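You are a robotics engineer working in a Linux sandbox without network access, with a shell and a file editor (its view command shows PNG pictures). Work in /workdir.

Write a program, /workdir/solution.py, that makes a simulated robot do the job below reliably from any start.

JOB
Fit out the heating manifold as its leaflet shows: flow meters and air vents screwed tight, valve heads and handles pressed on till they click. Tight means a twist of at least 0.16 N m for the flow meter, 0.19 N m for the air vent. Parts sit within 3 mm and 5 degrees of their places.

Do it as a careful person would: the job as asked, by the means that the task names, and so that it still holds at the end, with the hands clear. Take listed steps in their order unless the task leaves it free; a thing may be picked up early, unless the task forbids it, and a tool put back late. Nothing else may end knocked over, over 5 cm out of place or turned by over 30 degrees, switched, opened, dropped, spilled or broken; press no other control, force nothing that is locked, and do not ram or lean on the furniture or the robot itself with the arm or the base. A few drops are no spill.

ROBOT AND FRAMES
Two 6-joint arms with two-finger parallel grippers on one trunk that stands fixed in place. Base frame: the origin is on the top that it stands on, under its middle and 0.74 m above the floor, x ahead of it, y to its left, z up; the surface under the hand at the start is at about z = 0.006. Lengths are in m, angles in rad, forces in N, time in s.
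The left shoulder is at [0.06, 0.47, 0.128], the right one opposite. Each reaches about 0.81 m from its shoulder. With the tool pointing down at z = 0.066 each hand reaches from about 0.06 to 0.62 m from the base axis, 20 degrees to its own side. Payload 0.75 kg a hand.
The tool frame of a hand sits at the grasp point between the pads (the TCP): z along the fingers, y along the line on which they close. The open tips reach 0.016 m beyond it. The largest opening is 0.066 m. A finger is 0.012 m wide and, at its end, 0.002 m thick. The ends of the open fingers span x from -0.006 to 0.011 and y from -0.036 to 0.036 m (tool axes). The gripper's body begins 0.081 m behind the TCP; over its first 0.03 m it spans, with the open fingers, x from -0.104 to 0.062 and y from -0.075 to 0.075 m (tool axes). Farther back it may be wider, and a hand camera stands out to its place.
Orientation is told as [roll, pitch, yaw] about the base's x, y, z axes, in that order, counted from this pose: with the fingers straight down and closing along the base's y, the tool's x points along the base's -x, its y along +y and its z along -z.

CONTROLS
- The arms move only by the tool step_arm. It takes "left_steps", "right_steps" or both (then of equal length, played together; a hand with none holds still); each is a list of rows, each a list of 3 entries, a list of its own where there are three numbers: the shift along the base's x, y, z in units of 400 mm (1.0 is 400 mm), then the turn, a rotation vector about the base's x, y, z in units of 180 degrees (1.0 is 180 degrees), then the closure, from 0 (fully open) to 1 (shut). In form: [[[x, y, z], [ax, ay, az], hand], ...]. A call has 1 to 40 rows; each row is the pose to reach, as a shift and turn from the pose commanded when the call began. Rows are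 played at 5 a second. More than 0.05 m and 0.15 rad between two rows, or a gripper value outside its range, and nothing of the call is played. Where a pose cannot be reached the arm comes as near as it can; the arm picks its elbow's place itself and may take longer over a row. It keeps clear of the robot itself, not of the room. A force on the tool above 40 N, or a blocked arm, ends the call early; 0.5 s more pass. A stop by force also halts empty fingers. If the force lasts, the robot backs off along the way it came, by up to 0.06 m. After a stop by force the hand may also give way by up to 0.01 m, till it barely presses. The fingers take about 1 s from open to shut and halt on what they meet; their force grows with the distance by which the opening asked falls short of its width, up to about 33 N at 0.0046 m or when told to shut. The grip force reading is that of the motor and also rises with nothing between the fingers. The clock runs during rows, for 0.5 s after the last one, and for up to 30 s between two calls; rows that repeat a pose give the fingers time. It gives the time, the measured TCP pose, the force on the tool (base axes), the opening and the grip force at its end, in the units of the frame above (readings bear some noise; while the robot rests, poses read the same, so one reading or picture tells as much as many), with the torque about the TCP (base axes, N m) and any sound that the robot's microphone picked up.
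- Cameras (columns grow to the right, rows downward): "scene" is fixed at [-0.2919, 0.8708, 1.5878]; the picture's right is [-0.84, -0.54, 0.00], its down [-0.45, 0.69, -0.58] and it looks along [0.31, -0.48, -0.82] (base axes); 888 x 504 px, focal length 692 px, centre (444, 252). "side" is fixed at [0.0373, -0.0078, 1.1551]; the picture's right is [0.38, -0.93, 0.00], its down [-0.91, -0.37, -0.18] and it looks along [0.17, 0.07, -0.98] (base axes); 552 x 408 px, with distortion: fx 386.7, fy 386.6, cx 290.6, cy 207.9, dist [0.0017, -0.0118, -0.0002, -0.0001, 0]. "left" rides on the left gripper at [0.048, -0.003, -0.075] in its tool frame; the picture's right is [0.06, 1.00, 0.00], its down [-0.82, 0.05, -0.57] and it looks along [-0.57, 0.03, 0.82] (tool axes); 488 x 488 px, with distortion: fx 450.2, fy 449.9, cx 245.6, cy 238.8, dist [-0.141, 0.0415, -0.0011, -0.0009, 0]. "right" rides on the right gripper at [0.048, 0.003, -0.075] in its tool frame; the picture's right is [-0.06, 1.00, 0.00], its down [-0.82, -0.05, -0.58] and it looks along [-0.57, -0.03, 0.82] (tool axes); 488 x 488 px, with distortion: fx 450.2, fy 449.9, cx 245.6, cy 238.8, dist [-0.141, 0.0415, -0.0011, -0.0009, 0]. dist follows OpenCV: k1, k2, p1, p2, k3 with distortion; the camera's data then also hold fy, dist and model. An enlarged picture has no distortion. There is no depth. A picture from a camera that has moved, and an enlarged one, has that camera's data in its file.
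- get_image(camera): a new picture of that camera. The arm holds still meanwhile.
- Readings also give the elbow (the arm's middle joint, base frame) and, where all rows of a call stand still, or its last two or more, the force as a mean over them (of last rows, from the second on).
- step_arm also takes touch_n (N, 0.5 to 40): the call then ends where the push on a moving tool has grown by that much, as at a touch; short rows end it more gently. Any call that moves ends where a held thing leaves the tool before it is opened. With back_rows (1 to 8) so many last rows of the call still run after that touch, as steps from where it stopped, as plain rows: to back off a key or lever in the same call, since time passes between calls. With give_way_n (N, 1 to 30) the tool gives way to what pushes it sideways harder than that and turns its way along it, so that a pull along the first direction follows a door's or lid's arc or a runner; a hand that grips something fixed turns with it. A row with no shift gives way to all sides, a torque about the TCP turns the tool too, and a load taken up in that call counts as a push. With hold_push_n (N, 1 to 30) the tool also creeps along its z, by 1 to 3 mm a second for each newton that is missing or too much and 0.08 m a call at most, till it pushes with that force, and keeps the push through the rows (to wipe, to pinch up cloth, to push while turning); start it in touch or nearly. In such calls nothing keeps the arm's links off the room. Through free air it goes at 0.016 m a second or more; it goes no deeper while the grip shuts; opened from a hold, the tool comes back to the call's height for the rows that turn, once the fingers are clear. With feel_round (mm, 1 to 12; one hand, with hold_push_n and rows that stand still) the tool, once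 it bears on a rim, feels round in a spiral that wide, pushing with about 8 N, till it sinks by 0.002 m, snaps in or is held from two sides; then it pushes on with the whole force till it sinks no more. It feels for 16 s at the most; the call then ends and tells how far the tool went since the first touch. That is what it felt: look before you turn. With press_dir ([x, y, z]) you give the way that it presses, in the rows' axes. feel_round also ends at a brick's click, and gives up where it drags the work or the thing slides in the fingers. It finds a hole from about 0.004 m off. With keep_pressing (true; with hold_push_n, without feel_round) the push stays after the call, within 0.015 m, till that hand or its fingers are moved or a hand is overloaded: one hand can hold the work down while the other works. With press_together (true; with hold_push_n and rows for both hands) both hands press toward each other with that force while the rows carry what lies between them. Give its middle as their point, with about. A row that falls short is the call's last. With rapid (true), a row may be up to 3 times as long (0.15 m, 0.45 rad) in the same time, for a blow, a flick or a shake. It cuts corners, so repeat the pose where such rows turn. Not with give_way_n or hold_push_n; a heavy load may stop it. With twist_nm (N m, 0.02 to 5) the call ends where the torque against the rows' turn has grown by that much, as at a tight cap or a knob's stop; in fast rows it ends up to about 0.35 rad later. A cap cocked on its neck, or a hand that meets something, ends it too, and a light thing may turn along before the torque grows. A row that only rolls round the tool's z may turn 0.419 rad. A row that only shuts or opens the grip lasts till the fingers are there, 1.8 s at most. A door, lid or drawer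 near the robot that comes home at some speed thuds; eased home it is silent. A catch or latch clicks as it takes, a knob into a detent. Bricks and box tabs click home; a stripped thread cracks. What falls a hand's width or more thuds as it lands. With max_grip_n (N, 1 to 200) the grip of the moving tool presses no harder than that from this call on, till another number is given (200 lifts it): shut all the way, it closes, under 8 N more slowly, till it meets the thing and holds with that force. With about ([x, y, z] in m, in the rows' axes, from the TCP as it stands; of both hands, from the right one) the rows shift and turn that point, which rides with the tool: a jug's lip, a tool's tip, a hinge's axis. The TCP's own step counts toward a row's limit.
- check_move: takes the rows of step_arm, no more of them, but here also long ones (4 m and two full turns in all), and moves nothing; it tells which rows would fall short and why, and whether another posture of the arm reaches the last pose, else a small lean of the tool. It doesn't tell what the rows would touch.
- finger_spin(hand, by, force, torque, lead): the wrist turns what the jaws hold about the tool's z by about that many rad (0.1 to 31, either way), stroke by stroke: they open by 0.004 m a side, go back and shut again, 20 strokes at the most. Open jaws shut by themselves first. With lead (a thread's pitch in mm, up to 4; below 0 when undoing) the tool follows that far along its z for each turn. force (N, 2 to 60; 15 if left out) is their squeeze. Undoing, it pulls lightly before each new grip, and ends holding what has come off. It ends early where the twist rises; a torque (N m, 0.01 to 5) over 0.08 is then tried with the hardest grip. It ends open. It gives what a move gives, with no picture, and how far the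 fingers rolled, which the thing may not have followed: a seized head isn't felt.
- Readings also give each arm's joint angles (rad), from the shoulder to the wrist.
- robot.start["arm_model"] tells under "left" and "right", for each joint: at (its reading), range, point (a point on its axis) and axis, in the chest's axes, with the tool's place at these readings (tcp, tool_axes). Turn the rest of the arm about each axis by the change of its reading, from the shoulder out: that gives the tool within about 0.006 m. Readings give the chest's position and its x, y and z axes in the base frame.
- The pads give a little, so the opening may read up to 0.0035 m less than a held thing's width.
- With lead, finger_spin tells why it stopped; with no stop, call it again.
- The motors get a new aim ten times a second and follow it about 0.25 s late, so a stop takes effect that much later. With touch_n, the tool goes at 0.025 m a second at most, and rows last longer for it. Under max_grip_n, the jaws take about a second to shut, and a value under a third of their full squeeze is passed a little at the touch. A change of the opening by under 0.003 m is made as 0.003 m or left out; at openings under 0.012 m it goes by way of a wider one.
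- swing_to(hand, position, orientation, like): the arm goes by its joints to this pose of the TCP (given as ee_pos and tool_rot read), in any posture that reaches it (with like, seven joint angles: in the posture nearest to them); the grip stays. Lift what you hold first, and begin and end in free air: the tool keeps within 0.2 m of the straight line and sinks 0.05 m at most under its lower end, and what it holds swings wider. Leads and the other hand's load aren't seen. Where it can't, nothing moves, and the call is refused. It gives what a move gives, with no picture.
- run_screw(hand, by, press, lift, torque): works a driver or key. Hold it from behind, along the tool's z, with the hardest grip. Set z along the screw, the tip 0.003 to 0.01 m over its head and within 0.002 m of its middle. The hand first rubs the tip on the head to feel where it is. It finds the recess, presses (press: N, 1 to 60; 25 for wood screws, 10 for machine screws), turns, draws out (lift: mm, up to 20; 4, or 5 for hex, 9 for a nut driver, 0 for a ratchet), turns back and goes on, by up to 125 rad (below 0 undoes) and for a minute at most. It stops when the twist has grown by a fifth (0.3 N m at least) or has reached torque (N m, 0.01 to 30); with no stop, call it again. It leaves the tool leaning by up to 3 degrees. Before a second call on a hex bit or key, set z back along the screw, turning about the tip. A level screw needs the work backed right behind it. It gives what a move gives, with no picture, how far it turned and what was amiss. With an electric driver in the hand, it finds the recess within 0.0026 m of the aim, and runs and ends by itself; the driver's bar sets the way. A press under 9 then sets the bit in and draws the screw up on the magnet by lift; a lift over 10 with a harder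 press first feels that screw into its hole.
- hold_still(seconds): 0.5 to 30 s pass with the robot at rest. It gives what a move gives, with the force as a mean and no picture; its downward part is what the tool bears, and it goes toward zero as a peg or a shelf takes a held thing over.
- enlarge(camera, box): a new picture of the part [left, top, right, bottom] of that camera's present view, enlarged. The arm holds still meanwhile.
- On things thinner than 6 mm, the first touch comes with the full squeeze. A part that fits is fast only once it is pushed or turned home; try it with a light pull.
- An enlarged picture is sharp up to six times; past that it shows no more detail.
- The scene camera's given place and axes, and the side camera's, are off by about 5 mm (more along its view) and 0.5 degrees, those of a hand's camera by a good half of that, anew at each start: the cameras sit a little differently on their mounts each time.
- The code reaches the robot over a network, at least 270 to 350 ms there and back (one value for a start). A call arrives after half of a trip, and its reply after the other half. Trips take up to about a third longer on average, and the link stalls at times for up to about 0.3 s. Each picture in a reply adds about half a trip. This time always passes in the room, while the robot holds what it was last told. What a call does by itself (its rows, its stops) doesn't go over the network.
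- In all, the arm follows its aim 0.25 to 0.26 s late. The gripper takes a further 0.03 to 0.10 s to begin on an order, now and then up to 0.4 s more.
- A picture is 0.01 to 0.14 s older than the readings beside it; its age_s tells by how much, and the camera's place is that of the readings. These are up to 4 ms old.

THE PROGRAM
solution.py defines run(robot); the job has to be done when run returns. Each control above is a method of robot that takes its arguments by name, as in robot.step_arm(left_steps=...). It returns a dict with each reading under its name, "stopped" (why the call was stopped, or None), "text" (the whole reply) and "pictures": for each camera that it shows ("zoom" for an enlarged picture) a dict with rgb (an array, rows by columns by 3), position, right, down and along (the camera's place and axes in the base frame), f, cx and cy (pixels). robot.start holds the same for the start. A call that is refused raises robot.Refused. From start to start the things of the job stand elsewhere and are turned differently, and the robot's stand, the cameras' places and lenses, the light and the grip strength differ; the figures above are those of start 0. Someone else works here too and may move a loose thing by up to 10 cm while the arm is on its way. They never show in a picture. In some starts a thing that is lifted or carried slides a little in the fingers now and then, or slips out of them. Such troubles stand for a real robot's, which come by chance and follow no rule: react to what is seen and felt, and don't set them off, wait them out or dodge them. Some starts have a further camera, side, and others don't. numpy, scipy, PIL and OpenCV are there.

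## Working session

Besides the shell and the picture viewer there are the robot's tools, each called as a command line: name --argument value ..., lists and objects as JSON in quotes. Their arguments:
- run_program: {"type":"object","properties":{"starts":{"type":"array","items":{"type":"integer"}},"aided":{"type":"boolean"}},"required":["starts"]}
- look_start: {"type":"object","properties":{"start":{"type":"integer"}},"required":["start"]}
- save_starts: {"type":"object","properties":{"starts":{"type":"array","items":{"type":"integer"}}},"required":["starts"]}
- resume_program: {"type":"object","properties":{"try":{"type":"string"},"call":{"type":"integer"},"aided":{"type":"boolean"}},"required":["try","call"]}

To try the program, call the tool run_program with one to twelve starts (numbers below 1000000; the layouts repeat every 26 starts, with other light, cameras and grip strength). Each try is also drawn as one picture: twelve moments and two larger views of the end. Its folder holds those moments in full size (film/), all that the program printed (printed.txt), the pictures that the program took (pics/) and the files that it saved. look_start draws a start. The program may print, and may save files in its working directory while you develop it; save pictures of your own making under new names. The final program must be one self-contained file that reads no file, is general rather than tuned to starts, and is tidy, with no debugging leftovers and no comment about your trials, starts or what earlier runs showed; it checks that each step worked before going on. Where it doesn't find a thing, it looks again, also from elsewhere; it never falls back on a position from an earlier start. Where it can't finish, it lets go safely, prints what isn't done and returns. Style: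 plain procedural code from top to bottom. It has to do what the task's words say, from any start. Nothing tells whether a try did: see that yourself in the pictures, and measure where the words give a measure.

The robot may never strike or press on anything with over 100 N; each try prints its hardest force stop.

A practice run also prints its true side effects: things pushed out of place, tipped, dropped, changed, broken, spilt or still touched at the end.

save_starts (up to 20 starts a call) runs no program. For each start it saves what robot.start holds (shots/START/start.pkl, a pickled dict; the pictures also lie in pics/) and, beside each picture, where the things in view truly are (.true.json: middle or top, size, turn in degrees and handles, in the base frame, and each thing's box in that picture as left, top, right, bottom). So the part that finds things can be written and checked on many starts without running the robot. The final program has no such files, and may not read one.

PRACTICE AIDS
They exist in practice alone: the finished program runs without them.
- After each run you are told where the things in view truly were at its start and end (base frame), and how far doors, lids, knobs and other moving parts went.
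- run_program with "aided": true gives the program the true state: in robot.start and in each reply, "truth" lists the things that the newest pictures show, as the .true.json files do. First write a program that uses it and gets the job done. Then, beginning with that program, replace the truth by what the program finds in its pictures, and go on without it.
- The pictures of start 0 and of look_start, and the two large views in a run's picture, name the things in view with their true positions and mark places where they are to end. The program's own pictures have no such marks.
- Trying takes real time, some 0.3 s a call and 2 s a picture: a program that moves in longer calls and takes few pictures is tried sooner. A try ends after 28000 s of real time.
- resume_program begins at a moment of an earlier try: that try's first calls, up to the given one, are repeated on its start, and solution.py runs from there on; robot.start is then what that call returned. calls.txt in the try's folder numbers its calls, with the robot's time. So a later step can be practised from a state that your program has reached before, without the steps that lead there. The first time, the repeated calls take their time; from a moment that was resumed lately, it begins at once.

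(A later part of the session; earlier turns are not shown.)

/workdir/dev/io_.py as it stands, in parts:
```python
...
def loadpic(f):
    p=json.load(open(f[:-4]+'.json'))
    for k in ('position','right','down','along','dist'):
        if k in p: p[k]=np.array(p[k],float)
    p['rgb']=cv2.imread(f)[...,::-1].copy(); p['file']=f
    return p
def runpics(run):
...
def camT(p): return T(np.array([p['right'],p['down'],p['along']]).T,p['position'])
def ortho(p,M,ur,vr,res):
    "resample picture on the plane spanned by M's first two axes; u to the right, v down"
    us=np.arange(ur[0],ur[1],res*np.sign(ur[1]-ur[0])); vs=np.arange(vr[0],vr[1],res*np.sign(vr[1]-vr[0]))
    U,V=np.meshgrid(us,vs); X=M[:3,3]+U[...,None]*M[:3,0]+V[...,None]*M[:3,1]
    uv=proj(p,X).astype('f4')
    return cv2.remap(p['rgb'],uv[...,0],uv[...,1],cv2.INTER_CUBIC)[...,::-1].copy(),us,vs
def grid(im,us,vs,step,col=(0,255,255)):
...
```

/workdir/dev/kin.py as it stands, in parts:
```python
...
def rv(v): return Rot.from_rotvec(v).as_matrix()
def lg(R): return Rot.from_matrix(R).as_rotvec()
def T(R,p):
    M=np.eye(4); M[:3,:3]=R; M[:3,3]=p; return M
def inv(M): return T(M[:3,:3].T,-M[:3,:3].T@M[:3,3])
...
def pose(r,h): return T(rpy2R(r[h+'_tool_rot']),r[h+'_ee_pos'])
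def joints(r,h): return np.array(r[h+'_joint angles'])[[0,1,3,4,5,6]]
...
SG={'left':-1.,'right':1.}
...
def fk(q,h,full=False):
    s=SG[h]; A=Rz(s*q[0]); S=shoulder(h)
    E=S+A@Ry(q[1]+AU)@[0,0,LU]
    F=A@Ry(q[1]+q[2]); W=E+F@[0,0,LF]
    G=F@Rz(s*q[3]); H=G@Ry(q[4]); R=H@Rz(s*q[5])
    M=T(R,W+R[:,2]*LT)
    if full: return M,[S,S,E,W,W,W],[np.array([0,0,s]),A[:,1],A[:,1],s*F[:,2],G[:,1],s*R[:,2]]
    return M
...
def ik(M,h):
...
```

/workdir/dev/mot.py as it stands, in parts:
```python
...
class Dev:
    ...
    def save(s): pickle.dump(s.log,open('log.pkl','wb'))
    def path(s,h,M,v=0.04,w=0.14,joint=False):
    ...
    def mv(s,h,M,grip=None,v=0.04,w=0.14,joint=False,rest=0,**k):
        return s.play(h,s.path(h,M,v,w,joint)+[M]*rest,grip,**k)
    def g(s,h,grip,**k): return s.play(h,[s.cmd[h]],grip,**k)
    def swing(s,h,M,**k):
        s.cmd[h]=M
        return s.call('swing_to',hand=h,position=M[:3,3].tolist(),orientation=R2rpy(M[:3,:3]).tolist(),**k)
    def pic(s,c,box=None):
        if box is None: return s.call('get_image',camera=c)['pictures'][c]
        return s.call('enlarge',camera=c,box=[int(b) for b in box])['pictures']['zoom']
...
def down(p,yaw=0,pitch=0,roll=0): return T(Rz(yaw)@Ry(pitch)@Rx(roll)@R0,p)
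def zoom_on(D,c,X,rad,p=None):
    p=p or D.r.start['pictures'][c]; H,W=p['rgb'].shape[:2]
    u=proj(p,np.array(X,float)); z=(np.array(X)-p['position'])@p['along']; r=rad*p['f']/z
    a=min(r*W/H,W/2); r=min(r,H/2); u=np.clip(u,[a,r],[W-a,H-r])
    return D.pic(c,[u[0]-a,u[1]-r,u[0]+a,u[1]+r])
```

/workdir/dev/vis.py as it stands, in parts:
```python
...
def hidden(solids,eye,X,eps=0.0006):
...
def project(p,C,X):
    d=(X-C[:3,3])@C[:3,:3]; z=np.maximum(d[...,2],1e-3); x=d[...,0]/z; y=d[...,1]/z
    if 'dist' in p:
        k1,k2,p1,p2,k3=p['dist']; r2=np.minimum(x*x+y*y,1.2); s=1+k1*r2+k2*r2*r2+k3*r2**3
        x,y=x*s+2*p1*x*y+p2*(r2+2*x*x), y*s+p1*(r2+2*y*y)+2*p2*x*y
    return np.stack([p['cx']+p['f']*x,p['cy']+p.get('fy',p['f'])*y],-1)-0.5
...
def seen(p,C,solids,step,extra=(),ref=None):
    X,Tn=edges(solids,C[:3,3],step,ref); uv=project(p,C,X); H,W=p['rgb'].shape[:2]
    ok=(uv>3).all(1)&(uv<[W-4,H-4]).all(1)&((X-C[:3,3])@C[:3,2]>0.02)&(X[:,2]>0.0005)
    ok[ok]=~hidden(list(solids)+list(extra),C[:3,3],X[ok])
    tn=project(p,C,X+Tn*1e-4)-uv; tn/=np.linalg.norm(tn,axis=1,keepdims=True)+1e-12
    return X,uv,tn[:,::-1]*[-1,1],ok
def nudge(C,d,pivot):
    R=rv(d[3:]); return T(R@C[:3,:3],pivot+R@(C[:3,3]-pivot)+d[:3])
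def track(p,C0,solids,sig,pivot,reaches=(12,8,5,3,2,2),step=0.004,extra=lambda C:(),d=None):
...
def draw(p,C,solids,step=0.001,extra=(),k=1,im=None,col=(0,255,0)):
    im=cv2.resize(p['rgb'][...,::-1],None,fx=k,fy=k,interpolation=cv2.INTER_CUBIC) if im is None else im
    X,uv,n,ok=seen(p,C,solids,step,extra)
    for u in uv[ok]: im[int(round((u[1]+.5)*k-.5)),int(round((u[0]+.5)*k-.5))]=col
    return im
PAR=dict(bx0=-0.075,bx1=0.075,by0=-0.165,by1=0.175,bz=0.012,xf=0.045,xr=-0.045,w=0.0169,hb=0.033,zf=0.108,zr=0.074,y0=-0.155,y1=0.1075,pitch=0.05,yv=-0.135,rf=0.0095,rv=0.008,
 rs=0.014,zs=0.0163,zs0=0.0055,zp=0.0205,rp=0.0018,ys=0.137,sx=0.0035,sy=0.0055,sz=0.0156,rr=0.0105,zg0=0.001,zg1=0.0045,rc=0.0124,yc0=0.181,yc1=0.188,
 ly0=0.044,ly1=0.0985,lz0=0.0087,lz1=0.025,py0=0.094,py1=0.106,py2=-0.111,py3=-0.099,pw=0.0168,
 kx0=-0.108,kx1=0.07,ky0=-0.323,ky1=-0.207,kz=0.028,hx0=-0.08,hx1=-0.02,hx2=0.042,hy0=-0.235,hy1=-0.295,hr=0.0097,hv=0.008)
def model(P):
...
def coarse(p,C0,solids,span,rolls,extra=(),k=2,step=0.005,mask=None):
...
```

```bash
cd /workdir; python3 - <<'E'
s=open('dev/vis.py').read()
s=s.replace("ys=0.137,sx=0.0035,sy=0.0055,sz=0.0156,rr=0.0105,zg0=0.001,zg1=0.0045","ys=0.136,sx=0.0035,sy=0.006,sz=0.0153,rr=0.0097,zg0=0.001,zg1=0.004").replace("hv=0.008","hv=0.0067")
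s+='''
FING=[(0.016,-0.005,0.010,0,0.002),(-0.047,-0.030,0.035,0.005,0.026),(-0.06,-0.03,0.03,0.006,0.027),(-0.01,-0.016,0.019,0.002,0.014)]
def finger_mask(p,K,w,grow=14):
    m=np.zeros(p['rgb'].shape[:2],'u1')
    for s in (-1,1):
        V=np.array([[x,s*(w/2+y),z] for z,x0,x1,y0,y1 in FING for x in (x0,x1) for y in (y0,y1)])
        V=(V[:,None]*np.linspace(0,1,12)[:,None,None,None]+V[None]*np.linspace(1,0,12)[:,None,None,None]).reshape(-1,3)
        d=(V-K[:3,3])@K[:3,:3]; V=V[(d[:,2]>0.015)&(np.hypot(d[:,0],d[:,1])<1.0*d[:,2])]
        cv2.fillConvexPoly(m,cv2.convexHull(project(p,K,V).round().astype('i4')),1)
    return cv2.dilate(m,cv2.getStructuringElement(cv2.MORPH_ELLIPSE,(2*grow+1,2*grow+1)))==0
'''
s=s.replace("    ok[ok]=~hidden(","    if 'free' in p: ok[ok]=p['free'][uv[ok,1].astype(int),uv[ok,0].astype(int)]\n    ok[ok]=~hidden(")
open('dev/vis.py','w').write(s)
E
cat > dev/fitcam.py <<'E'
import sys; sys.path.insert(0,'/workdir/dev')
from io_ import *
from vis import *
S=model(PAR); out={}
for s,ym in ((1,0.1),(13,0.0),(15,0.1)):
    P=runpics(f'runs/007_start{s}'); Wm=T(np.eye(3),[0.345,ym,0]); ims=[]; out[s]=[]
    for p in P:
        h=p['cam']; M=pose(p['state'],h)
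        if abs(M[1,3])>0.5: continue
        K=inv(M)@camT(p); p['free']=finger_mask(p,K,0.066)
        C0=inv(Wm)@camT(p); piv=(inv(Wm)@M)[:3,3]
        C=coarse(p,C0,S,0.15,np.arange(-0.12,0.121,0.02),mask=p['free'])
        C,q,n,H=track(p,C,S,np.array([.01]*3+[.05]*3),piv,reaches=(10,8,6,5,4,3,2,2,2))
        E=inv(M)@Wm@C@inv(K)
        out[s].append(dict(h=h,q=joints(p['state'],h),M=M,Cr=camT(p),C=Wm@C,qual=q,n=n,H=H,state=p['state'],cmd=p['cmd'][h],no=p['n']))
        if s==1 and len(out[s])%3==0: print(s,h,p['n'],f'{q:.2f}',n,np.round(E[:3,3]*1000,1),np.round(np.degrees(lg(E[:3,:3])),1),joints(p['state'],h))
        ims.append(draw(p,C,S,0.002))
    if s==1: cv2.imwrite('tmp/a.png',np.vstack([np.hstack(ims[i:i+40:10]) for i in (0,40)]))
    print(s,np.sort([round(o['qual'],2) for o in out[s]]))
pickle.dump(out,open('tmp/cam.pkl','wb'))
E
time python3 dev/fitcam.py
```

```text
1 left 18 0.80 551 [ 2.5 13.  -0.9] [ 1.3  2.3 -5.1] [ 0.784  0.028  1.52  -0.003  1.623  0.675]
1 left 27 0.57 440 [-6.1  2.9  0.4] [-1.3 -3.  -4.8] [ 0.892  0.279  1.368 -0.002  1.517  2.688]
1 left 33 0.81 744 [12.5  4.1 -2.2] [ 2.8 -0.5 -4.9] [ 0.998  0.59   0.883  0.     1.707 -0.618]
1 left 41 0.82 674 [-4.4 12.8 -1.1] [-0.6  2.1 -4.9] [0.923 0.278 1.182 0.    1.723 1.393]
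1 left 49 0.87 797 [-1.2 15.  -2.7] [ 0.2  2.2 -4.6] [1.052 0.525 0.791 0.    1.854 1.089]
1 left 55 0.87 925 [ 0.2 15.7 -2. ] [ 0.1  2.2 -4.9] [ 1.152  0.213  1.211 -0.002  1.759  1.173]
1 left 63 0.85 810 [ 8.  -4.  -1.5] [ 1.5 -2.4 -5.2] [ 0.808  0.286  1.29  -0.002  1.595 -1.529]
1 left 70 0.88 1205 [10.2  0.1 -1.9] [ 2.3 -1.8 -4.7] [ 0.756  0.337  1.011  0.     1.82  -1.19 ]
1 left 78 0.82 526 [ 4.7 14.5 -2.9] [ 1.5  2.1 -4.9] [ 1.031  0.541  0.89  -0.002  1.733  0.583]
1 left 86 0.77 661 [ 3.5 -5.6 -1.3] [ 0.1 -2.7 -5. ] [ 0.641  0.173  1.29  -0.003  1.702 -2.114]
1 left 92 0.35 748 [2.6 2.3 3. ] [ 2.9 -0.7 -5.7] [ 0.728  0.213  1.503 -0.005  1.457 -0.628]
1 left 100 0.81 682 [-8.3 -2.  -2.3] [-2.1 -0.6 -4.7] [ 0.763  0.466  0.911 -0.002  1.792  2.812]
1 left 106 0.90 1022 [ -0.4   2.3 -13.6] [-1.6  0.8 -5.7] [0.522 0.557 1.094 0.826 1.41  2.375]
1 right 126 0.79 492 [-10.5  -4.7  -6.5] [ 3.2 -1.7 -0.5] [ 0.826  0.487  1.091  0.314  1.428 -1.871]
1 right 134 0.90 352 [-2.7 -8.1 -5.9] [ 3.4  1.4 -0.7] [ 0.922  0.621  0.855 -0.066  1.728 -2.793]
1 right 141 0.71 1253 [-9.2  9.2 -5.9] [-1.2 -3.4 -0.3] [ 0.829  0.087  1.604  0.     1.482 -0.503]
1 right 149 0.77 746 [-9.6 -4.8 -8. ] [ 3.1 -1.5  0. ] [ 0.834  0.236  1.306  0.168  1.272 -1.854]
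1 right 155 0.77 680 [-11.4   2.5  -7.1] [ 1.9 -3.1 -0.8] [ 0.953  0.675  0.747 -0.002  1.766 -1.302]
1 right 163 0.76 450 [ 9.6  2.3 -7.8] [-1.3  3.6  0.2] [0.932 0.054 1.62  0.171 1.215 1.986]
1 right 171 0.82 409 [ 8.   9.2 -7.2] [-3.3  1.9 -0.2] [1.051 0.232 1.494 0.    1.456 1.29 ]
1 right 177 0.84 413 [ 9.8 -1.3 -6.4] [-0.6  3.5 -0.7] [0.998 0.389 1.108 0.07  1.616 2.171]
1 right 185 0.65 999 [-9.5  9.2 -7.7] [-1.4 -3.4 -0.6] [ 1.028  0.538  1.028 -0.002  1.613 -0.45 ]
1 right 191 0.69 1432 [-11.    7.9  -6.6] [-0.2 -3.5  0.2] [ 0.946 -0.058  1.742 -0.185  1.368 -0.686]
1 right 199 0.77 410 [-6.  -3.8 -5.1] [ 4.2 -0.2 -0.5] [ 0.796  0.511  0.96   0.     1.693 -2.389]
1 right 207 0.67 1289 [-4.3  9.1 -5.9] [-1.3 -3.4 -1.3] [ 0.935  0.763  0.269 -0.002  2.124 -0.473]
1 right 213 0.75 802 [-5.4 13.1 -6.3] [-2.6 -2.6 -0.2] [ 0.92   0.08   1.663 -0.003  1.428 -0.01 ]
1 [0.35 0.51 0.57 0.57 0.64 0.64 0.65 0.67 0.69 0.69 0.7  0.7  0.71 0.71 0.71 0.72 0.74 0.74 0.74 0.75 0.75 0.75 0.75 0.76 0.76 0.77 0.77 0.77 0.77 0.77 0.77 0.78 0.78 0.78 0.79 0.79 0.79 0.79 0.79
 0.79 0.8  0.81 0.81 0.81 0.81 0.81 0.81 0.81 0.82 0.82 0.82 0.82 0.82 0.82 0.82 0.82 0.82 0.83 0.83 0.83 0.83 0.84 0.84 0.84 0.84 0.84 0.85 0.85 0.86 0.86 0.86 0.86 0.87 0.87 0.88 0.88 0.88 0.89
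 0.9  0.9 ]
13 [0.62 0.65 0.66 0.68 0.69 0.7  0.7  0.7  0.71 0.71 0.71 0.71 0.71 0.71 0.72 0.72 0.72 0.72 0.73 0.73 0.73 0.73 0.74 0.74 0.74 0.74 0.74 0.75 0.75 0.75 0.76 0.76 0.76 0.76 0.76 0.77 0.77 0.78 0.78
 0.78 0.78 0.78 0.78 0.79 0.79 0.79 0.79 0.8  0.8  0.8  0.8  0.8  0.8  0.82 0.82 0.82 0.82 0.82 0.82 0.82 0.82 0.83 0.83 0.84 0.84 0.84 0.84 0.84 0.85 0.85 0.85 0.85 0.85 0.85 0.85 0.86 0.86 0.86
 0.87 0.9 ]
15 [0.48 0.6  0.72 0.72 0.72 0.73 0.74 0.74 0.75 0.75 0.75 0.76 0.76 0.77 0.77 0.77 0.77 0.78 0.78 0.78 0.78 0.79 0.79 0.79 0.79 0.79 0.79 0.79 0.79 0.8  0.8  0.8  0.8  0.8  0.81 0.81 0.81 0.82 0.82
 0.82 0.82 0.83 0.83 0.83 0.84 0.84 0.84 0.84 0.84 0.84 0.84 0.84 0.84 0.84 0.85 0.85 0.85 0.85 0.85 0.85 0.85 0.85 0.86 0.86 0.87 0.87 0.87 0.87 0.87 0.88 0.88 0.88 0.89 0.9  0.9  0.91 0.91 0.91
 0.92 0.93]
real	1m32.967s
user	1m31.839s
sys	0m0.736s
```

View /workdir/tmp/a.png

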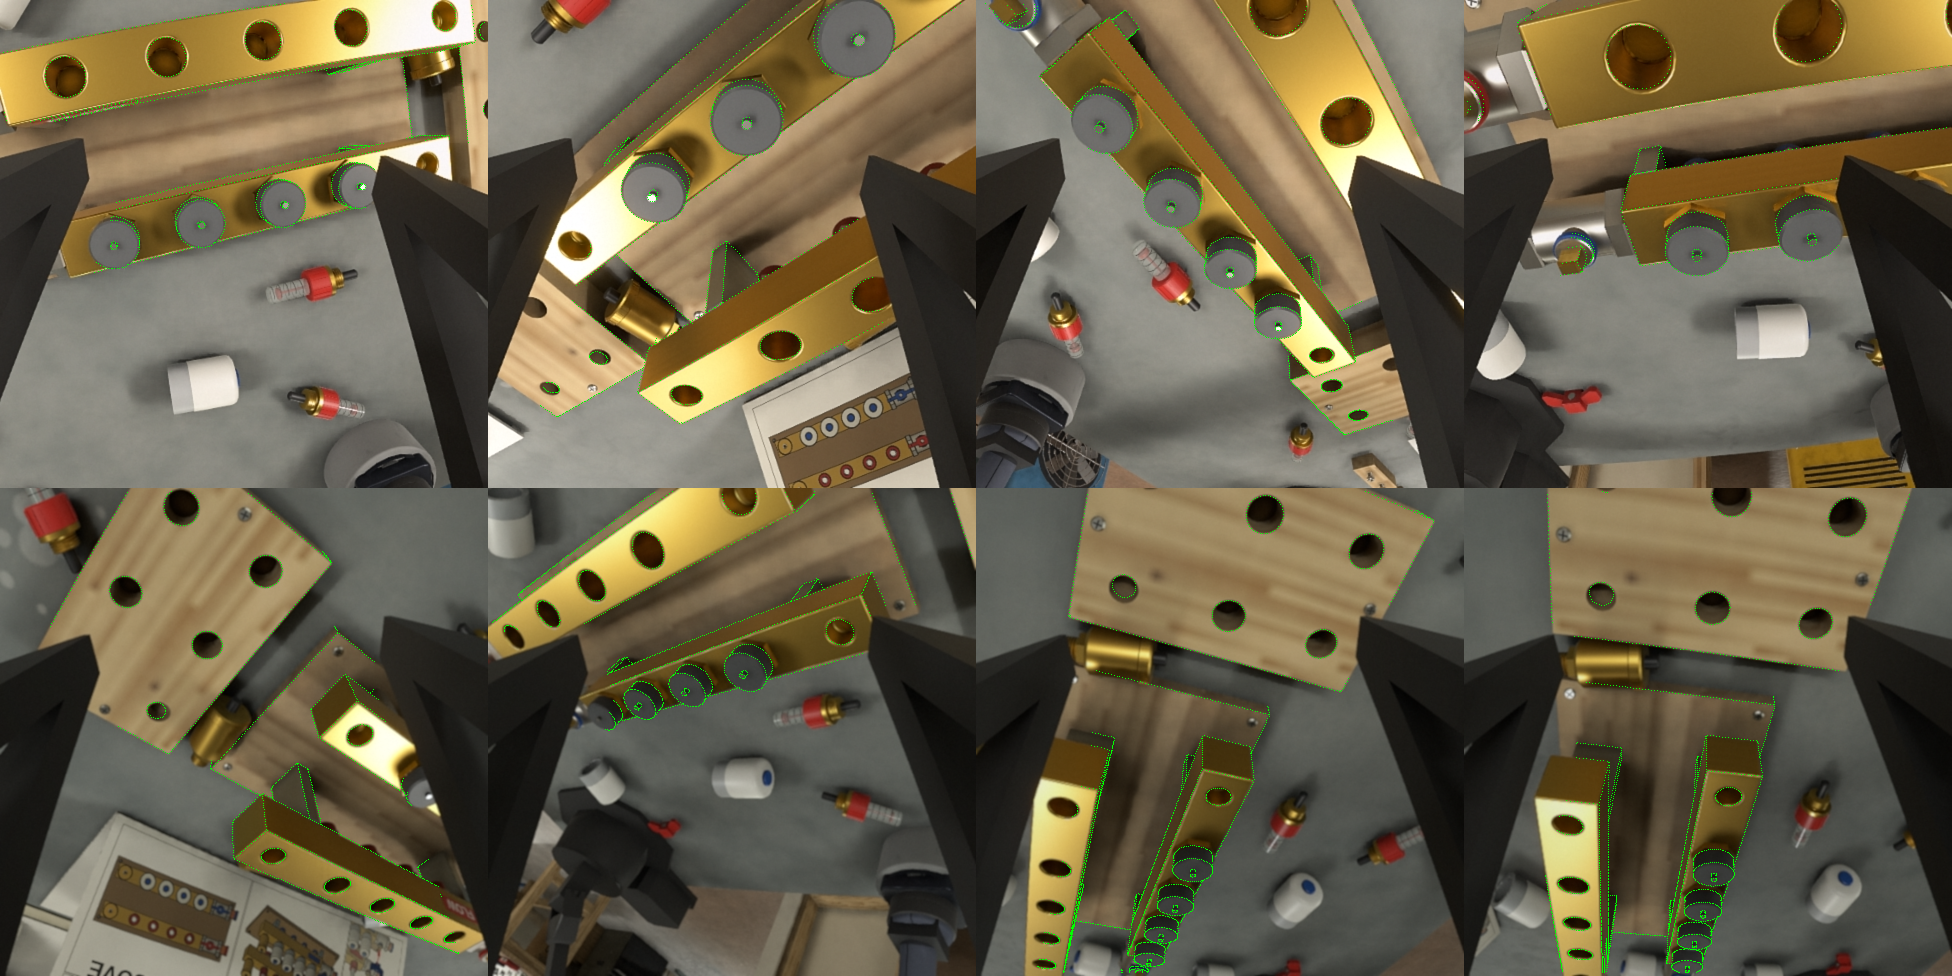

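```bash
cd /workdir; cat > dev/fitarm.py <<'E'
import sys; sys.path.insert(0,'/workdir/dev')
from io_ import *
from scipy.optimize import least_squares
out=pickle.load(open('tmp/cam.pkl','rb'))
def grav(q,h):
    M,pts,ax=fk(q,h,True); S,E,W=pts[0],pts[2],pts[3]
    ms=[(0.8,(S+E)/2,1),(0.32,E+(W-E)*0.35,2),(0.41,E+(W-E)*0.85,3),(0.115,W+M[:3,2]*0.045,4),(0.25,W+M[:3,2]*0.09,5),(0.5,W+M[:3,2]*0.11+M[:3,0]*-0.015,5)]
    return np.array([sum(np.cross(c-pts[j],[0,0,-9.81*m])@ax[j] for m,c,k in ms if k>=j) for j in range(6)])
def Kof(L): 
    Ks=[inv(o['M'])@o['Cr'] for o in L]; return T(Rot.from_matrix([k[:3,:3] for k in Ks]).mean().as_matrix(),np.mean([k[:3,3] for k in Ks],0))
if __name__=='__main__':
  for s in out:
    for h in SG:
        L=[o for o in out[s] if o['h']==h and o['qual']>0.6]; K=Kof(L)
        for o in L:
            M=o['Cr']@inv(K); o['qq']=min(ik(M,h),key=lambda q:np.abs(q-o['q']).sum()); o['g']=grav(o['qq'],h)
        for mode in (0,1,2):
            def res(x):
                r=[]
                for o in L:
                    q=o['qq']+x[:6]+(x[15:21]*o['g'] if mode>0 else 0)+(x[21:27]*np.tanh(o['g']/0.05) if mode>1 else 0)
                    M=fk(q,h)@T(rv(x[9:12]),x[6:9]); M[:3,3]+=x[12:15]
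                    Mt=o['C']@inv(K)
                    r.append(np.r_[(Mt[:3,3]-M[:3,3])/0.0005,lg(Mt[:3,:3]@M[:3,:3].T)/0.004])
                return np.r_[np.concatenate(r),x[:6]/0.05,x[6:9]/0.003,x[9:12]/0.005,x[12:15]/0.003,x[15:]/0.03]
            f=least_squares(res,np.zeros(27),loss='soft_l1'); r=f.fun[:6*len(L)].reshape(-1,6); x=f.x
            print(s,h,mode,'rms mm',np.round(r[:,:3].std(0)*0.5,2),'deg',np.round(np.degrees(r[:,3:].std(0)*0.004),2))
            if mode>0: print('    off',np.round(np.degrees(x[:6]),2),'cam',np.round(x[6:9]*1000,1),np.round(np.degrees(x[9:12]),2),'w',np.round(x[12:15]*1000,1),'comp',np.round(np.degrees(x[15:21]),2),'bl',np.round(np.degrees(x[21:]),2))
  print(np.array([o['g'] for o in L])[::4])
E
time python3 dev/fitarm.py
```

```text
1 left 0 rms mm [0.24 0.15 0.26] deg [0.07 0.08 0.04]
1 left 1 rms mm [0.23 0.16 0.26] deg [0.07 0.07 0.04]
    off [-0.69 -0.4   1.07  2.25  0.65  4.56] cam [0.5 3.4 0.1] [ 0.33 -0.2  -0.02] w [5.7 8.1 2.9] comp [ 0.   -0.01 -0.04 -0.02  0.17  0.37] bl [0. 0. 0. 0. 0. 0.]
1 left 2 rms mm [0.22 0.16 0.26] deg [0.07 0.07 0.04]
    off [-0.69 -0.28  0.76  2.26  0.63  4.57] cam [0.6 3.4 0.1] [ 0.32 -0.19 -0.02] w [5.7 8.1 3. ] comp [ 0.   -0.01 -0.03  0.08  0.18  0.01] bl [-0.   -0.1   0.27 -0.03 -0.    0.16]
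1 right 0 rms mm [0.43 0.55 0.72] deg [0.13 0.14 0.17]
1 right 1 rms mm [0.42 0.55 0.7 ] deg [0.13 0.14 0.17]
    off [-0.61 -0.01  0.05  2.74 -1.31 -0.99] cam [-1.5  1.9 -1.9] [ 0.01 -0.   -0.01] w [-7.2 -0.3 -2.5] comp [ 0.   -0.03 -0.27  0.46  0.45  0.76] bl [0. 0. 0. 0. 0. 0.]
1 right 2 rms mm [0.41 0.52 0.71] deg [0.13 0.15 0.16]
    off [-0.6  -0.02  0.08  2.74 -1.32 -0.99] cam [-1.6  2.  -1.7] [ 0.01 -0.02 -0.01] w [-7.1 -0.3 -2.2] comp [ 0.   -0.03 -0.27 -0.12  0.37  0.01] bl [ 0.   -0.01  0.03  0.09  0.03  0.42]
13 left 0 rms mm [0.28 0.24 0.2 ] deg [0.05 0.09 0.05]
13 left 1 rms mm [0.28 0.24 0.2 ] deg [0.05 0.09 0.05]
    off [-0.02  0.22 -0.44 -0.    2.06 -4.94] cam [-4.2 -0.7  3.7] [-0.02  0.07  0.02] w [4.8 4.3 0.4] comp [ 0.   -0.   -0.02  0.02  0.06  0.19] bl [0. 0. 0. 0. 0. 0.]
13 left 2 rms mm [0.26 0.24 0.2 ] deg [0.05 0.09 0.05]
    off [-0.03  0.17 -0.37 -0.    2.05 -4.94] cam [-4.2 -0.7  3.7] [-0.02  0.08  0.02] w [4.7 4.3 0.5] comp [ 0.   -0.   -0.    0.18  0.07 -0.02] bl [ 0.    0.06 -0.13 -0.04 -0.    0.04]
13 right 0 rms mm [0.39 0.37 0.42] deg [0.1  0.09 0.06]
13 right 1 rms mm [0.35 0.38 0.34] deg [0.11 0.09 0.06]
    off [-1.05  0.05  0.94  3.53  1.28 -2.34] cam [ 5.3 -0.8 -2.3] [ 0.09  0.03 -0.02] w [4.7 1.3 0. ] comp [ 0.   -0.03 -0.27  0.02 -0.17 -0.15] bl [0. 0. 0. 0. 0. 0.]
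13 right 2 rms mm [0.35 0.39 0.34] deg [0.11 0.09 0.06]
    off [-1.05  0.04  0.7   3.53  1.26 -2.34] cam [ 5.4 -0.7 -2.3] [ 0.09  0.06 -0.02] w [4.7 1.3 0.1] comp [ 0.   -0.03 -0.26  0.17  0.05  0.01] bl [-0.    0.02  0.25 -0.05 -0.05 -0.1 ]
15 left 0 rms mm [0.21 0.23 0.31] deg [0.09 0.06 0.03]
15 left 1 rms mm [0.22 0.23 0.29] deg [0.09 0.06 0.03]
    off [-0.64  0.16 -0.33  2.04 -0.62  2.82] cam [-1.  -1.2  3.3] [ 0.31 -0.01 -0.02] w [-3.1  6.5  1.3] comp [ 0.   -0.01  0.05 -0.21  0.02  0.36] bl [0. 0. 0. 0. 0. 0.]
15 left 2 rms mm [0.21 0.22 0.29] deg [0.09 0.06 0.03]
    off [-0.63  0.12 -0.27  2.05 -0.65  2.83] cam [-0.9 -1.2  3.2] [ 0.31  0.01 -0.02] w [-3.1  6.5  1.4] comp [-0.   -0.01  0.06 -0.07  0.28  0.01] bl [-0.    0.04 -0.1  -0.05 -0.05  0.13]
15 right 0 rms mm [0.4  0.34 0.45] deg [0.09 0.13 0.06]
15 right 1 rms mm [0.4  0.34 0.45] deg [0.09 0.13 0.06]
    off [ 0.5   0.13 -0.34 -1.39 -2.71  1.07] cam [-0.4 -0.4  0.9] [-0.1   0.11  0.01] w [-10.    5.1   0.3] comp [ 0.    0.   -0.02  0.2   0.02  0.37] bl [0. 0. 0. 0. 0. 0.]
15 right 2 rms mm [0.4  0.34 0.45] deg [0.09 0.13 0.06]
    off [ 0.5   0.09 -0.25 -1.39 -2.72  1.07] cam [-0.4 -0.4  0.9] [-0.1   0.11  0.01] w [-10.    5.1   0.4] comp [-0.    0.   -0.02  0.11 -0.02  0.01] bl [-0.    0.03 -0.09  0.01  0.01  0.19]
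[[ 0.      5.0918  3.9496  0.0171  0.0534 -0.0003]
 [ 0.      8.1138  3.7681  0.0249 -0.117   0.0058]
 [ 0.      7.6505  3.8377  0.0181  0.0467 -0.0006]
 [ 0.      8.4081  3.846  -0.0696 -0.0093  0.0025]
 [ 0.      5.9224  3.869  -0.0538  0.0362  0.0011]
 [ 0.      5.6307  3.9209 -0.0518  0.0261  0.0016]
 [ 0.      8.1017  3.7381 -0.0276 -0.0874  0.0007]
 [ 0.      5.8766  3.8991 -0.0626  0.0195  0.0015]
 [ 0.      8.3127  3.3947 -0.0305  0.0442  0.001 ]
 [ 0.      6.9436  3.849   0.0688 -0.0423 -0.002 ]]
real	0m46.300s
user	0m46.222s
sys	0m0.086s
```

```bash
cd /workdir; cat > tmp/t.py <<'E'
import sys; sys.path.insert(0,'/workdir/dev')
from io_ import *
from fitarm import grav
from scipy.optimize import least_squares
for s in (1,13,15):
  L=pickle.load(open(f'runs/007_start{s}/log.pkl','rb'))
  for h in SG:
    rows=[]; prev=None
    for e in L:
        if e['name']=='swing_to': prev=None
        if e['name']!='step_arm' or h+'_steps' not in e['args']: continue
        q=joints(e['reply'],h); qm=min(ik(pose(e['reply'],h),h),key=lambda a:np.abs(a-q).sum()); qc=min(ik(e['cmd'][h],h),key=lambda a:np.abs(a-q).sum())
        if prev is not None and np.abs(qc-prev[0]).max()>1e-6 and len(e['args'][h+'_steps'])>0: rows.append(np.r_[qm-qc,qc-prev[0],grav(q,h),qm-prev[1]])
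        prev=(qc,qm)
    A=np.array(rows); print(s,h)
    for j in range(6):
        m=np.abs(A[:,6+j])>0.04; B=np.c_[np.sign(A[m,6+j]),A[m,12+j],np.sign(A[m,6+j])*np.abs(A[m,12+j])]
        if j in(0,5): B=B[:,:1]
        if j in(3,4): B=B[:,:2]
        c=np.linalg.lstsq(B,A[m,j],rcond=None)[0]; print('  ',j,m.sum(),np.round(c*1000,2),'res',np.round((A[m,j]-B@c).std()*1000,2))
print(np.round(A[:14,[0,6,18,1,7,19,2,8,20,3,9,21,4,10,22,5,11,23]]*1000,0))
E
python3 tmp/t.py
```

```text
1 left
   0 30 [-4.7] res 2.16
   1 29 [-7.97  2.73 -0.48] res 2.41
   2 33 [ 37.95   2.38 -11.91] res 4.33
   3 11 [-2.27  8.75] res 2.29
   4 30 [-0.72 12.63] res 3.87
   5 31 [-6.36] res 2.69Traceback (most recent call last):
  File "/workdir/tmp/t.py", line 12, in <module>
    q=joints(e['reply'],h); qm=min(ik(pose(e['reply'],h),h),key=lambda a:np.abs(a-q).sum()); qc=min(ik(e['cmd'][h],h),key=lambda a:np.abs(a-q).sum())
                                                                                                ~~~^^^^^^^^^^^^^^^^^^^^^^^^^^^^^^^^^^^^^^^^^^^^^^^^^^
ValueError: min() iterable argument is empty
```

```bash
cd /workdir; cat > tmp/t.py <<'E'
import sys; sys.path.insert(0,'/workdir/dev')
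from io_ import *
from fitarm import grav
for s in (1,15):
  L=pickle.load(open(f'runs/007_start{s}/log.pkl','rb'))
  for h in ['left']:
    rows=[]; prev=None
    for e in L:
        if e['name']=='swing_to': prev=None
        if e['name']!='step_arm' or h+'_steps' not in e['args'] or not ik(e['cmd'][h],h): continue
        q=joints(e['reply'],h); qm=min(ik(pose(e['reply'],h),h),key=lambda a:np.abs(a-q).sum()); qc=min(ik(e['cmd'][h],h),key=lambda a:np.abs(a-q).sum())
        if prev is not None and np.abs(qc-prev[0]).max()>1e-6: rows.append(np.r_[qm-qc,qc-prev[0],grav(q,h)/1000,qm-prev[1]])
        prev=(qc,qm)
    A=np.array(rows); print(s,h,'per joint: dcmd dmeas err')
    for a in A[:24]: print(' | '.join('%5.0f %5.0f %5.1f'%tuple(a[[6+j,18+j,j]]*1000) for j in range(6)),np.round(a[13:15]*1000,1))
E
python3 tmp/t.py
```

```text
1 left per joint: dcmd dmeas err
 1379  1371  -6.6 |   457   451   2.1 |  -237  -224  19.0 |  -169  -169   1.8 |  -705  -693  12.5 | -2051 -2048   4.4 [5.3 4.2]
  -67   -55   5.2 |   610   618  10.2 |  -734  -736  17.0 |   169   165  -2.2 |   609   597  -0.4 |  1063  1056  -2.7 [8.2 3.9]
 -136  -134   7.2 |  -591  -575  25.6 |   708   691  -0.4 |     0    -1  -3.2 |  -118  -113   4.3 |  2071  2065  -8.1 [5.3 3.9]
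  310   299  -4.2 |   211   191   4.9 |  -179  -155  23.2 |  -291  -285   2.5 |  -495  -498   1.1 | -2863 -2847   7.7 [6.6 4.2]
   -6     2   3.3 |   -28    -5  28.4 |    31    12   4.2 |     2    -3  -2.6 |    -4    -6  -0.6 |    -6    -4   9.3 [6.6 4.2]
   -3    -1   5.4 |    11    -0  17.6 |     7    12   9.3 |    -1     2   0.8 |   -18   -18  -0.1 |     2    -2   5.3 [6.6 4.2]
   -2    -2   5.2 |    -0    -0  17.7 |    16    15   7.6 |    -1    -0   2.0 |   -16   -15   0.9 |     3     0   2.4 [6.6 4.2]
 -187  -189   3.3 |    74    66   9.1 |   -42   -35  15.0 |   291   287  -2.0 |   432   432   0.5 |  4872  4863  -6.3 [6.5 3.8]
 -268  -265   6.4 |  -150  -132  27.4 |   126   112   0.3 |     0     0  -1.9 |    24    23   0.3 | -4268 -4257   6.3 [5.9 3.9]
  159   151  -2.5 |   494   479  13.1 |  -875  -867   8.4 |     0     1  -0.9 |   381   383   2.5 |  -121  -122   5.2 [8.1 3.7]
  220   219  -3.4 |   -62   -36  38.9 |   280   269  -2.6 |     0     2   0.8 |  -218  -218   2.3 |  1083  1072  -5.5 [8.1 3.9]
   -2     0  -0.8 |   -16   -19  36.5 |    27    31   1.4 |     0     0   0.8 |   -11   -12   0.7 |    -2     0  -3.0 [8.1 3.9]
    3     0  -3.8 |    13     1  24.5 |   -29   -13  17.0 |     0    -1  -0.4 |    16    14  -1.3 |     3    -0  -6.0 [8.1 3.9]
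    4     1  -6.9 |   -18    -7  35.9 |    10     2   9.1 |     0    -1  -0.9 |     8     9  -0.4 |     4     4  -6.1 [8.  3.9]
   56    59  -3.6 |  -159  -166  28.7 |   275   271   5.3 |     0     1   0.2 |  -116  -118  -2.2 |   838   843  -1.5 [7.3 3.9]
 -146  -133   9.3 |  -125  -123  29.9 |     5     9   9.2 |     0    -2  -2.1 |   120   123   1.2 |  1167  1166  -1.9 [6.6 3.9]
 -243  -251   1.5 |   267   249  11.7 |  -133  -131  11.0 |   752   744 -10.2 |  -245  -244   2.6 |   436   433  -4.8 [7.9 4. ]
  385   379  -3.7 |   -10     9  30.7 |  -260  -259  11.8 |  -752  -741   0.4 |   382   377  -1.8 |  -738  -733   0.9 [7.8 3.8]
   -4     0   0.7 |    -8   -10  29.0 |    30    28  10.6 |     0    -0  -0.0 |   -22   -24  -4.7 |    -4    -3   2.3 [7.8 3.8]
   -4    -0   3.8 |    14     2  17.1 |    -9    -4  15.6 |     0    -1  -0.6 |    -5    -2  -1.4 |    -4    -4   1.4 [7.8 3.8]
    8     0  -3.7 |     8    -1   7.6 |   -36   -26  26.0 |     0     0  -0.5 |    28    23  -6.7 |     8     2  -5.1 [7.7 3.8]
  -81   -73   4.1 |   -69   -42  33.8 |   272   247   0.2 |     0     2   1.6 |  -204  -196   1.3 |   668   669  -4.7 [7.6 3.9]
 -334  -333   4.8 |  -204  -212  25.7 |   293   296   3.2 |     0    -3  -1.8 |   -89   -89   1.5 | -2998 -2982  11.4 [6.6 3.9]
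  511   504  -1.3 |   -59   -59  25.8 |  -136  -119  19.8 |     0    -1  -2.6 |   195   190  -3.4 |  2412  2398  -2.9 [6.2 3.9]
15 left per joint: dcmd dmeas err
 1379  1375  -4.5 |   457   457   7.7 |  -237  -227  15.0 |  -169  -165   3.3 |  -705  -699   3.7 | -2051 -2049   1.5 [5.3 4.2]
  -67   -54   8.8 |   610   615  13.4 |  -734  -740   9.3 |   169   161  -4.6 |   609   608   2.5 |  1063  1057  -4.4 [8.2 3.9]
 -136  -138   6.7 |  -591  -585  19.2 |   708   703   4.0 |     0     4  -0.3 |  -118  -121  -1.1 |  2071  2067  -8.4 [5.2 3.9]
  310   298  -5.8 |   211   199   7.3 |  -179  -164  18.9 |  -291  -289   2.2 |  -495  -490   4.1 | -2863 -2848   5.9 [6.6 4.2]
   -6    -0  -0.1 |   -28    -9  26.1 |    31    19   7.7 |     2    -0  -0.7 |    -4    -8   0.1 |    -6    -5   6.2 [6.6 4.2]
   -3    -0   3.1 |    11     0  15.6 |     7     8   8.9 |    -1     1   0.8 |   -18   -17   1.4 |     2    -1   3.4 [6.6 4.2]
   -2     0   5.5 |    -0    -1  14.6 |    16    14   6.6 |    -1    -1   1.3 |   -16   -15   2.9 |     3     1   1.6 [6.6 4.2]
 -187  -189   3.7 |    74    65   5.9 |   -42   -31  17.7 |   291   289  -0.3 |   432   427  -2.6 |  4872  4863  -7.1 [6.5 3.8]
 -268  -266   5.9 |  -150  -132  24.3 |   126   112   2.8 |     0    -2  -1.9 |    24    27   0.9 | -4268 -4255   5.8 [5.9 3.9]
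  159   146  -7.4 |   494   484  14.1 |  -875  -872   5.4 |     0     3   1.0 |   381   386   5.9 |  -121  -124   2.9 [8.  3.7]
  220   225  -2.9 |   -62   -42  34.4 |   280   278   3.7 |     0    -3  -2.0 |  -218  -226  -2.7 |  1083  1071  -9.4 [8.1 3.9]
   -2     0  -0.5 |   -16   -17  33.5 |    27    30   6.1 |     0     1  -0.9 |   -11   -14  -5.7 |    -2     0  -6.9 [8.1 3.9]
    3     0  -3.0 |    13     2  22.2 |   -29   -15  19.9 |     0     0  -0.4 |    16    16  -5.4 |     3     1  -9.3 [8.1 3.9]
    4     1  -6.3 |   -18    -8  32.8 |    10     4  13.3 |     0     0  -0.3 |     8     7  -5.9 |     4     5  -8.6 [8.  3.9]
   56    56  -6.9 |  -159  -162  30.4 |   275   266   3.7 |     0     1   0.5 |  -116  -111  -0.3 |   838   839  -7.8 [7.3 3.9]
 -146  -133   6.8 |  -125  -127  27.8 |     5     5   3.4 |     0    -3  -2.0 |   120   122   2.0 |  1167  1166  -8.4 [6.6 3.9]
 -243  -246   4.3 |   267   249  10.1 |  -133  -125  11.1 |   752   744 -10.4 |  -245  -245   2.5 |   436   442  -2.4 [7.9 4. ]
  385   376  -4.5 |   -10     4  24.2 |  -260  -274  -2.6 |  -752  -739   2.2 |   382   380   0.8 |  -738  -727   8.9 [7.7 3.8]
   -4     0   0.1 |    -8    -3  29.1 |    30    38   5.6 |     0     0   2.6 |   -22   -27  -4.3 |    -4    -2  11.4 [7.8 3.8]
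   -4    -0   3.3 |    14     1  16.4 |    -9    -3  12.0 |     0     1   3.3 |    -5    -0   0.3 |    -4    -7   7.8 [7.8 3.8]
    8    -0  -4.9 |     8    -1   7.7 |   -36   -22  26.1 |     0    -1   2.4 |    28    20  -7.8 |     8    -0  -0.5 [7.7 3.8]
  -81   -68   7.7 |   -69   -43  33.2 |   272   248   2.2 |     0    -2   0.1 |  -204  -194   2.2 |   668   665  -4.2 [7.6 3.9]
 -334  -336   6.0 |  -204  -209  27.6 |   293   295   4.8 |     0    -2  -1.6 |   -89   -96  -4.2 | -2998 -2986   8.6 [6.6 3.9]
  511   500  -4.7 |   -59   -61  25.4 |  -136  -123  17.4 |     0     2   0.4 |   195   197  -2.4 |  2412  2398  -4.8 [6.2 3.9]
```

```bash
cd /workdir; cat > tmp/t.py <<'E'
import sys; sys.path.insert(0,'/workdir/dev')
from io_ import *
from vis import *
G,par=pickle.load(open('tmp/ba.pkl','rb'))
def cam(gi,ym): g=G[gi]; return T(np.eye(3),[0.345,ym,0])@nudge(g['C0'],g['d'],g['C0'][:3,3])
def setc(p,C): p=dict(p); p['position']=C[:3,3]; p['right'],p['down'],p['along']=C[:3,:3].T; p['cx']-=.5; p['cy']-=.5; return p
def view(p,c,yaw,ur=(-0.05,0.05),vr=(0.03,-0.03),plane=None):
    a=np.array([np.cos(np.radians(yaw)),np.sin(np.radians(yaw)),0]); v=np.cross(p['position']-c,a); v/=np.linalg.norm(v)
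    if plane is not None: v=np.cross([0,0,1],a)
    im,us,vs=ortho(p,T(np.array([a,v,np.cross(a,v)]).T,c),ur,vr,0.00014); return grid(im,us,vs,0.005)
C=cam(0,0.1)
a=view(setc(loadpic('runs/005_start1/pics/012_zoom.png'),C),np.array([0.212,0.035,0.013]),89)
b=view(setc(loadpic('runs/005_start1/pics/014_zoom.png'),C),np.array([0.156,0.14,0.02]),83+180)
P=runpics('runs/006_start1'); C=cam(1,0.1)
c=view(setc(P[7],C),np.array([0.212,0.035,0.013]),89)
P=runpics('runs/006_start13'); C=cam(6,0.0)
d=view(setc(P[1],C),np.array([0.229,-0.155,0.017]),75)
P=runpics('runs/006_start18'); C=cam(2,0.05)
e=view(setc(P[2],C),np.array([0.287,0.3,0.008]),48,plane=1)
f=view(setc(P[2],C),np.array([0.193,0.282,0.008]),-11,plane=1)
cv2.imwrite('tmp/a.png',np.vstack([np.hstack([a,b]),np.hstack([c,d]),np.hstack([e,f])]))
E
python3 tmp/t.py
cat > solution.py <<'E'
import sys; sys.path.insert(0,'/workdir/dev')
from mot import *
def run(robot):
    D=Dev(robot)
    D.swing('left',down([0.06,0.75,0.30])); D.swing('right',down([0.25,-0.55,0.30]))
    for X in ([0.212,0.035,0.013],[0.156,0.14,0.02],[0.34,0.421,0.008],[0.479,0.039,0.017]):
        zoom_on(D,'side',X,0.04)
    for X in ([0.212,0.035,0.013],[0.156,0.14,0.02],[0.34,0.421,0.008]):
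        M=down(np.array(X)+[0.0,0,0.12],yaw=0); M[:3,3]+=[0.02,0,0]
        D.swing('left',down([0.25,0.3,0.25])); D.mv('left',M,rest=2); p=D.pic('left'); zoom_on(D,'left',X,0.055,p)
        D.mv('left',down([0.25,0.3,0.25]))
    D.swing('left',down([0.06,0.75,0.30]))
    D.swing('right',down([0.3,-0.15,0.25])); X=[0.384,-0.089,0.016]
    D.mv('right',down([0.39,-0.11,0.17],yaw=1.57),rest=2,joint=True); p=D.pic('right'); zoom_on(D,'right',X,0.055,p)
    D.save()
E
```

```text
(no output)
```

run_program --starts '[1]'

```text
start 1: the program crashed; ended at 0 s after 1 calls; force stops 0; side effects: none; picture: runs/008_start1/film.png
truly, at the start (base frame, m): flow meter middle [0.177, -0.243, 0.013], turned -125.0 degrees; flow meter middle [0.212, 0.035, 0.013], turned 89.0 degrees; flow meter middle [0.096, 0.04, 0.013], turned -123.0 degrees; flow meter middle [0.314, -0.262, 0.013], turned -125.0 degrees; air vent middle [0.384, -0.089, 0.016], turned -72.0 degrees; air vent middle [0.479, 0.039, 0.017], turned 170.0 degrees; valve head middle [0.156, 0.14, 0.02], turned 83.0 degrees; valve head middle [0.47, 0.206, 0.02], turned -44.0 degrees; valve head middle [0.179, 0.361, 0.02], turned -1.0 degrees; valve head middle [0.338, 0.351, 0.02], turned 167.0 degrees; valve handle middle [0.075, 0.333, 0.008], turned 93.0 degrees; valve handle middle [0.34, 0.421, 0.008], turned 146.0 degrees; cover screw middle [0.215, -0.355, 0.016], turned -90.0 degrees; manifold leaflet middle [0.614, 0.105, 0.133], turned -90.0 degrees; cover screw middle [0.215, -0.395, 0.016], turned -90.0 degrees; consumer unit cover middle [0.355, -0.43, 0.013], turned -90.0 degrees
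truly, at the end (base frame, m): flow meter middle [0.177, -0.243, 0.013], turned -125.0 degrees; flow meter middle [0.212, 0.035, 0.013], turned 89.0 degrees; flow meter middle [0.096, 0.04, 0.013], turned -123.0 degrees; flow meter middle [0.314, -0.262, 0.013], turned -125.0 degrees; air vent middle [0.384, -0.089, 0.016], turned -72.0 degrees; air vent middle [0.479, 0.039, 0.017], turned 170.0 degrees; valve head middle [0.156, 0.14, 0.02], turned 83.0 degrees; valve head middle [0.47, 0.206, 0.02], turned -44.0 degrees; valve head middle [0.179, 0.361, 0.02], turned -1.0 degrees; valve head middle [0.338, 0.351, 0.02], turned 167.0 degrees; valve handle middle [0.075, 0.333, 0.008], turned 93.0 degrees; valve handle middle [0.34, 0.421, 0.008], turned 146.0 degrees; cover screw middle [0.215, -0.355, 0.016], turned -90.0 degrees; manifold leaflet middle [0.614, 0.105, 0.133], turned -90.0 degrees; cover screw middle [0.215, -0.395, 0.016], turned -90.0 degrees; consumer unit cover middle [0.355, -0.43, 0.013], turned -90.0 degrees
Traceback (most recent call last):
  File "solution.py", line 5, in run
    D.swing('left',down([0.06,0.75,0.30])); D.swing('right',down([0.25,-0.55,0.30]))
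    ~~~~~~~^^^^^^^^^^^^^^^^^^^^^^^^^^^^^^^
  File "/workdir/dev/mot.py", line 44, in swing
    return s.call('swing_to',hand=h,position=M[:3,3].tolist(),orientation=R2rpy(M[:3,:3]).tolist(),**k)
           ~~~~~~^^^^^^^^^^^^^^^^^^^^^^^^^^^^^^^^^^^^^^^^^^^^^^^^^^^^^^^^^^^^^^^^^^^^^^^^^^^^^^^^^^^^^^
  File "/workdir/dev/mot.py", line 9, in call
    r=getattr(s.r,name)(**k)
Refused: it found no way there; nothing moved
```

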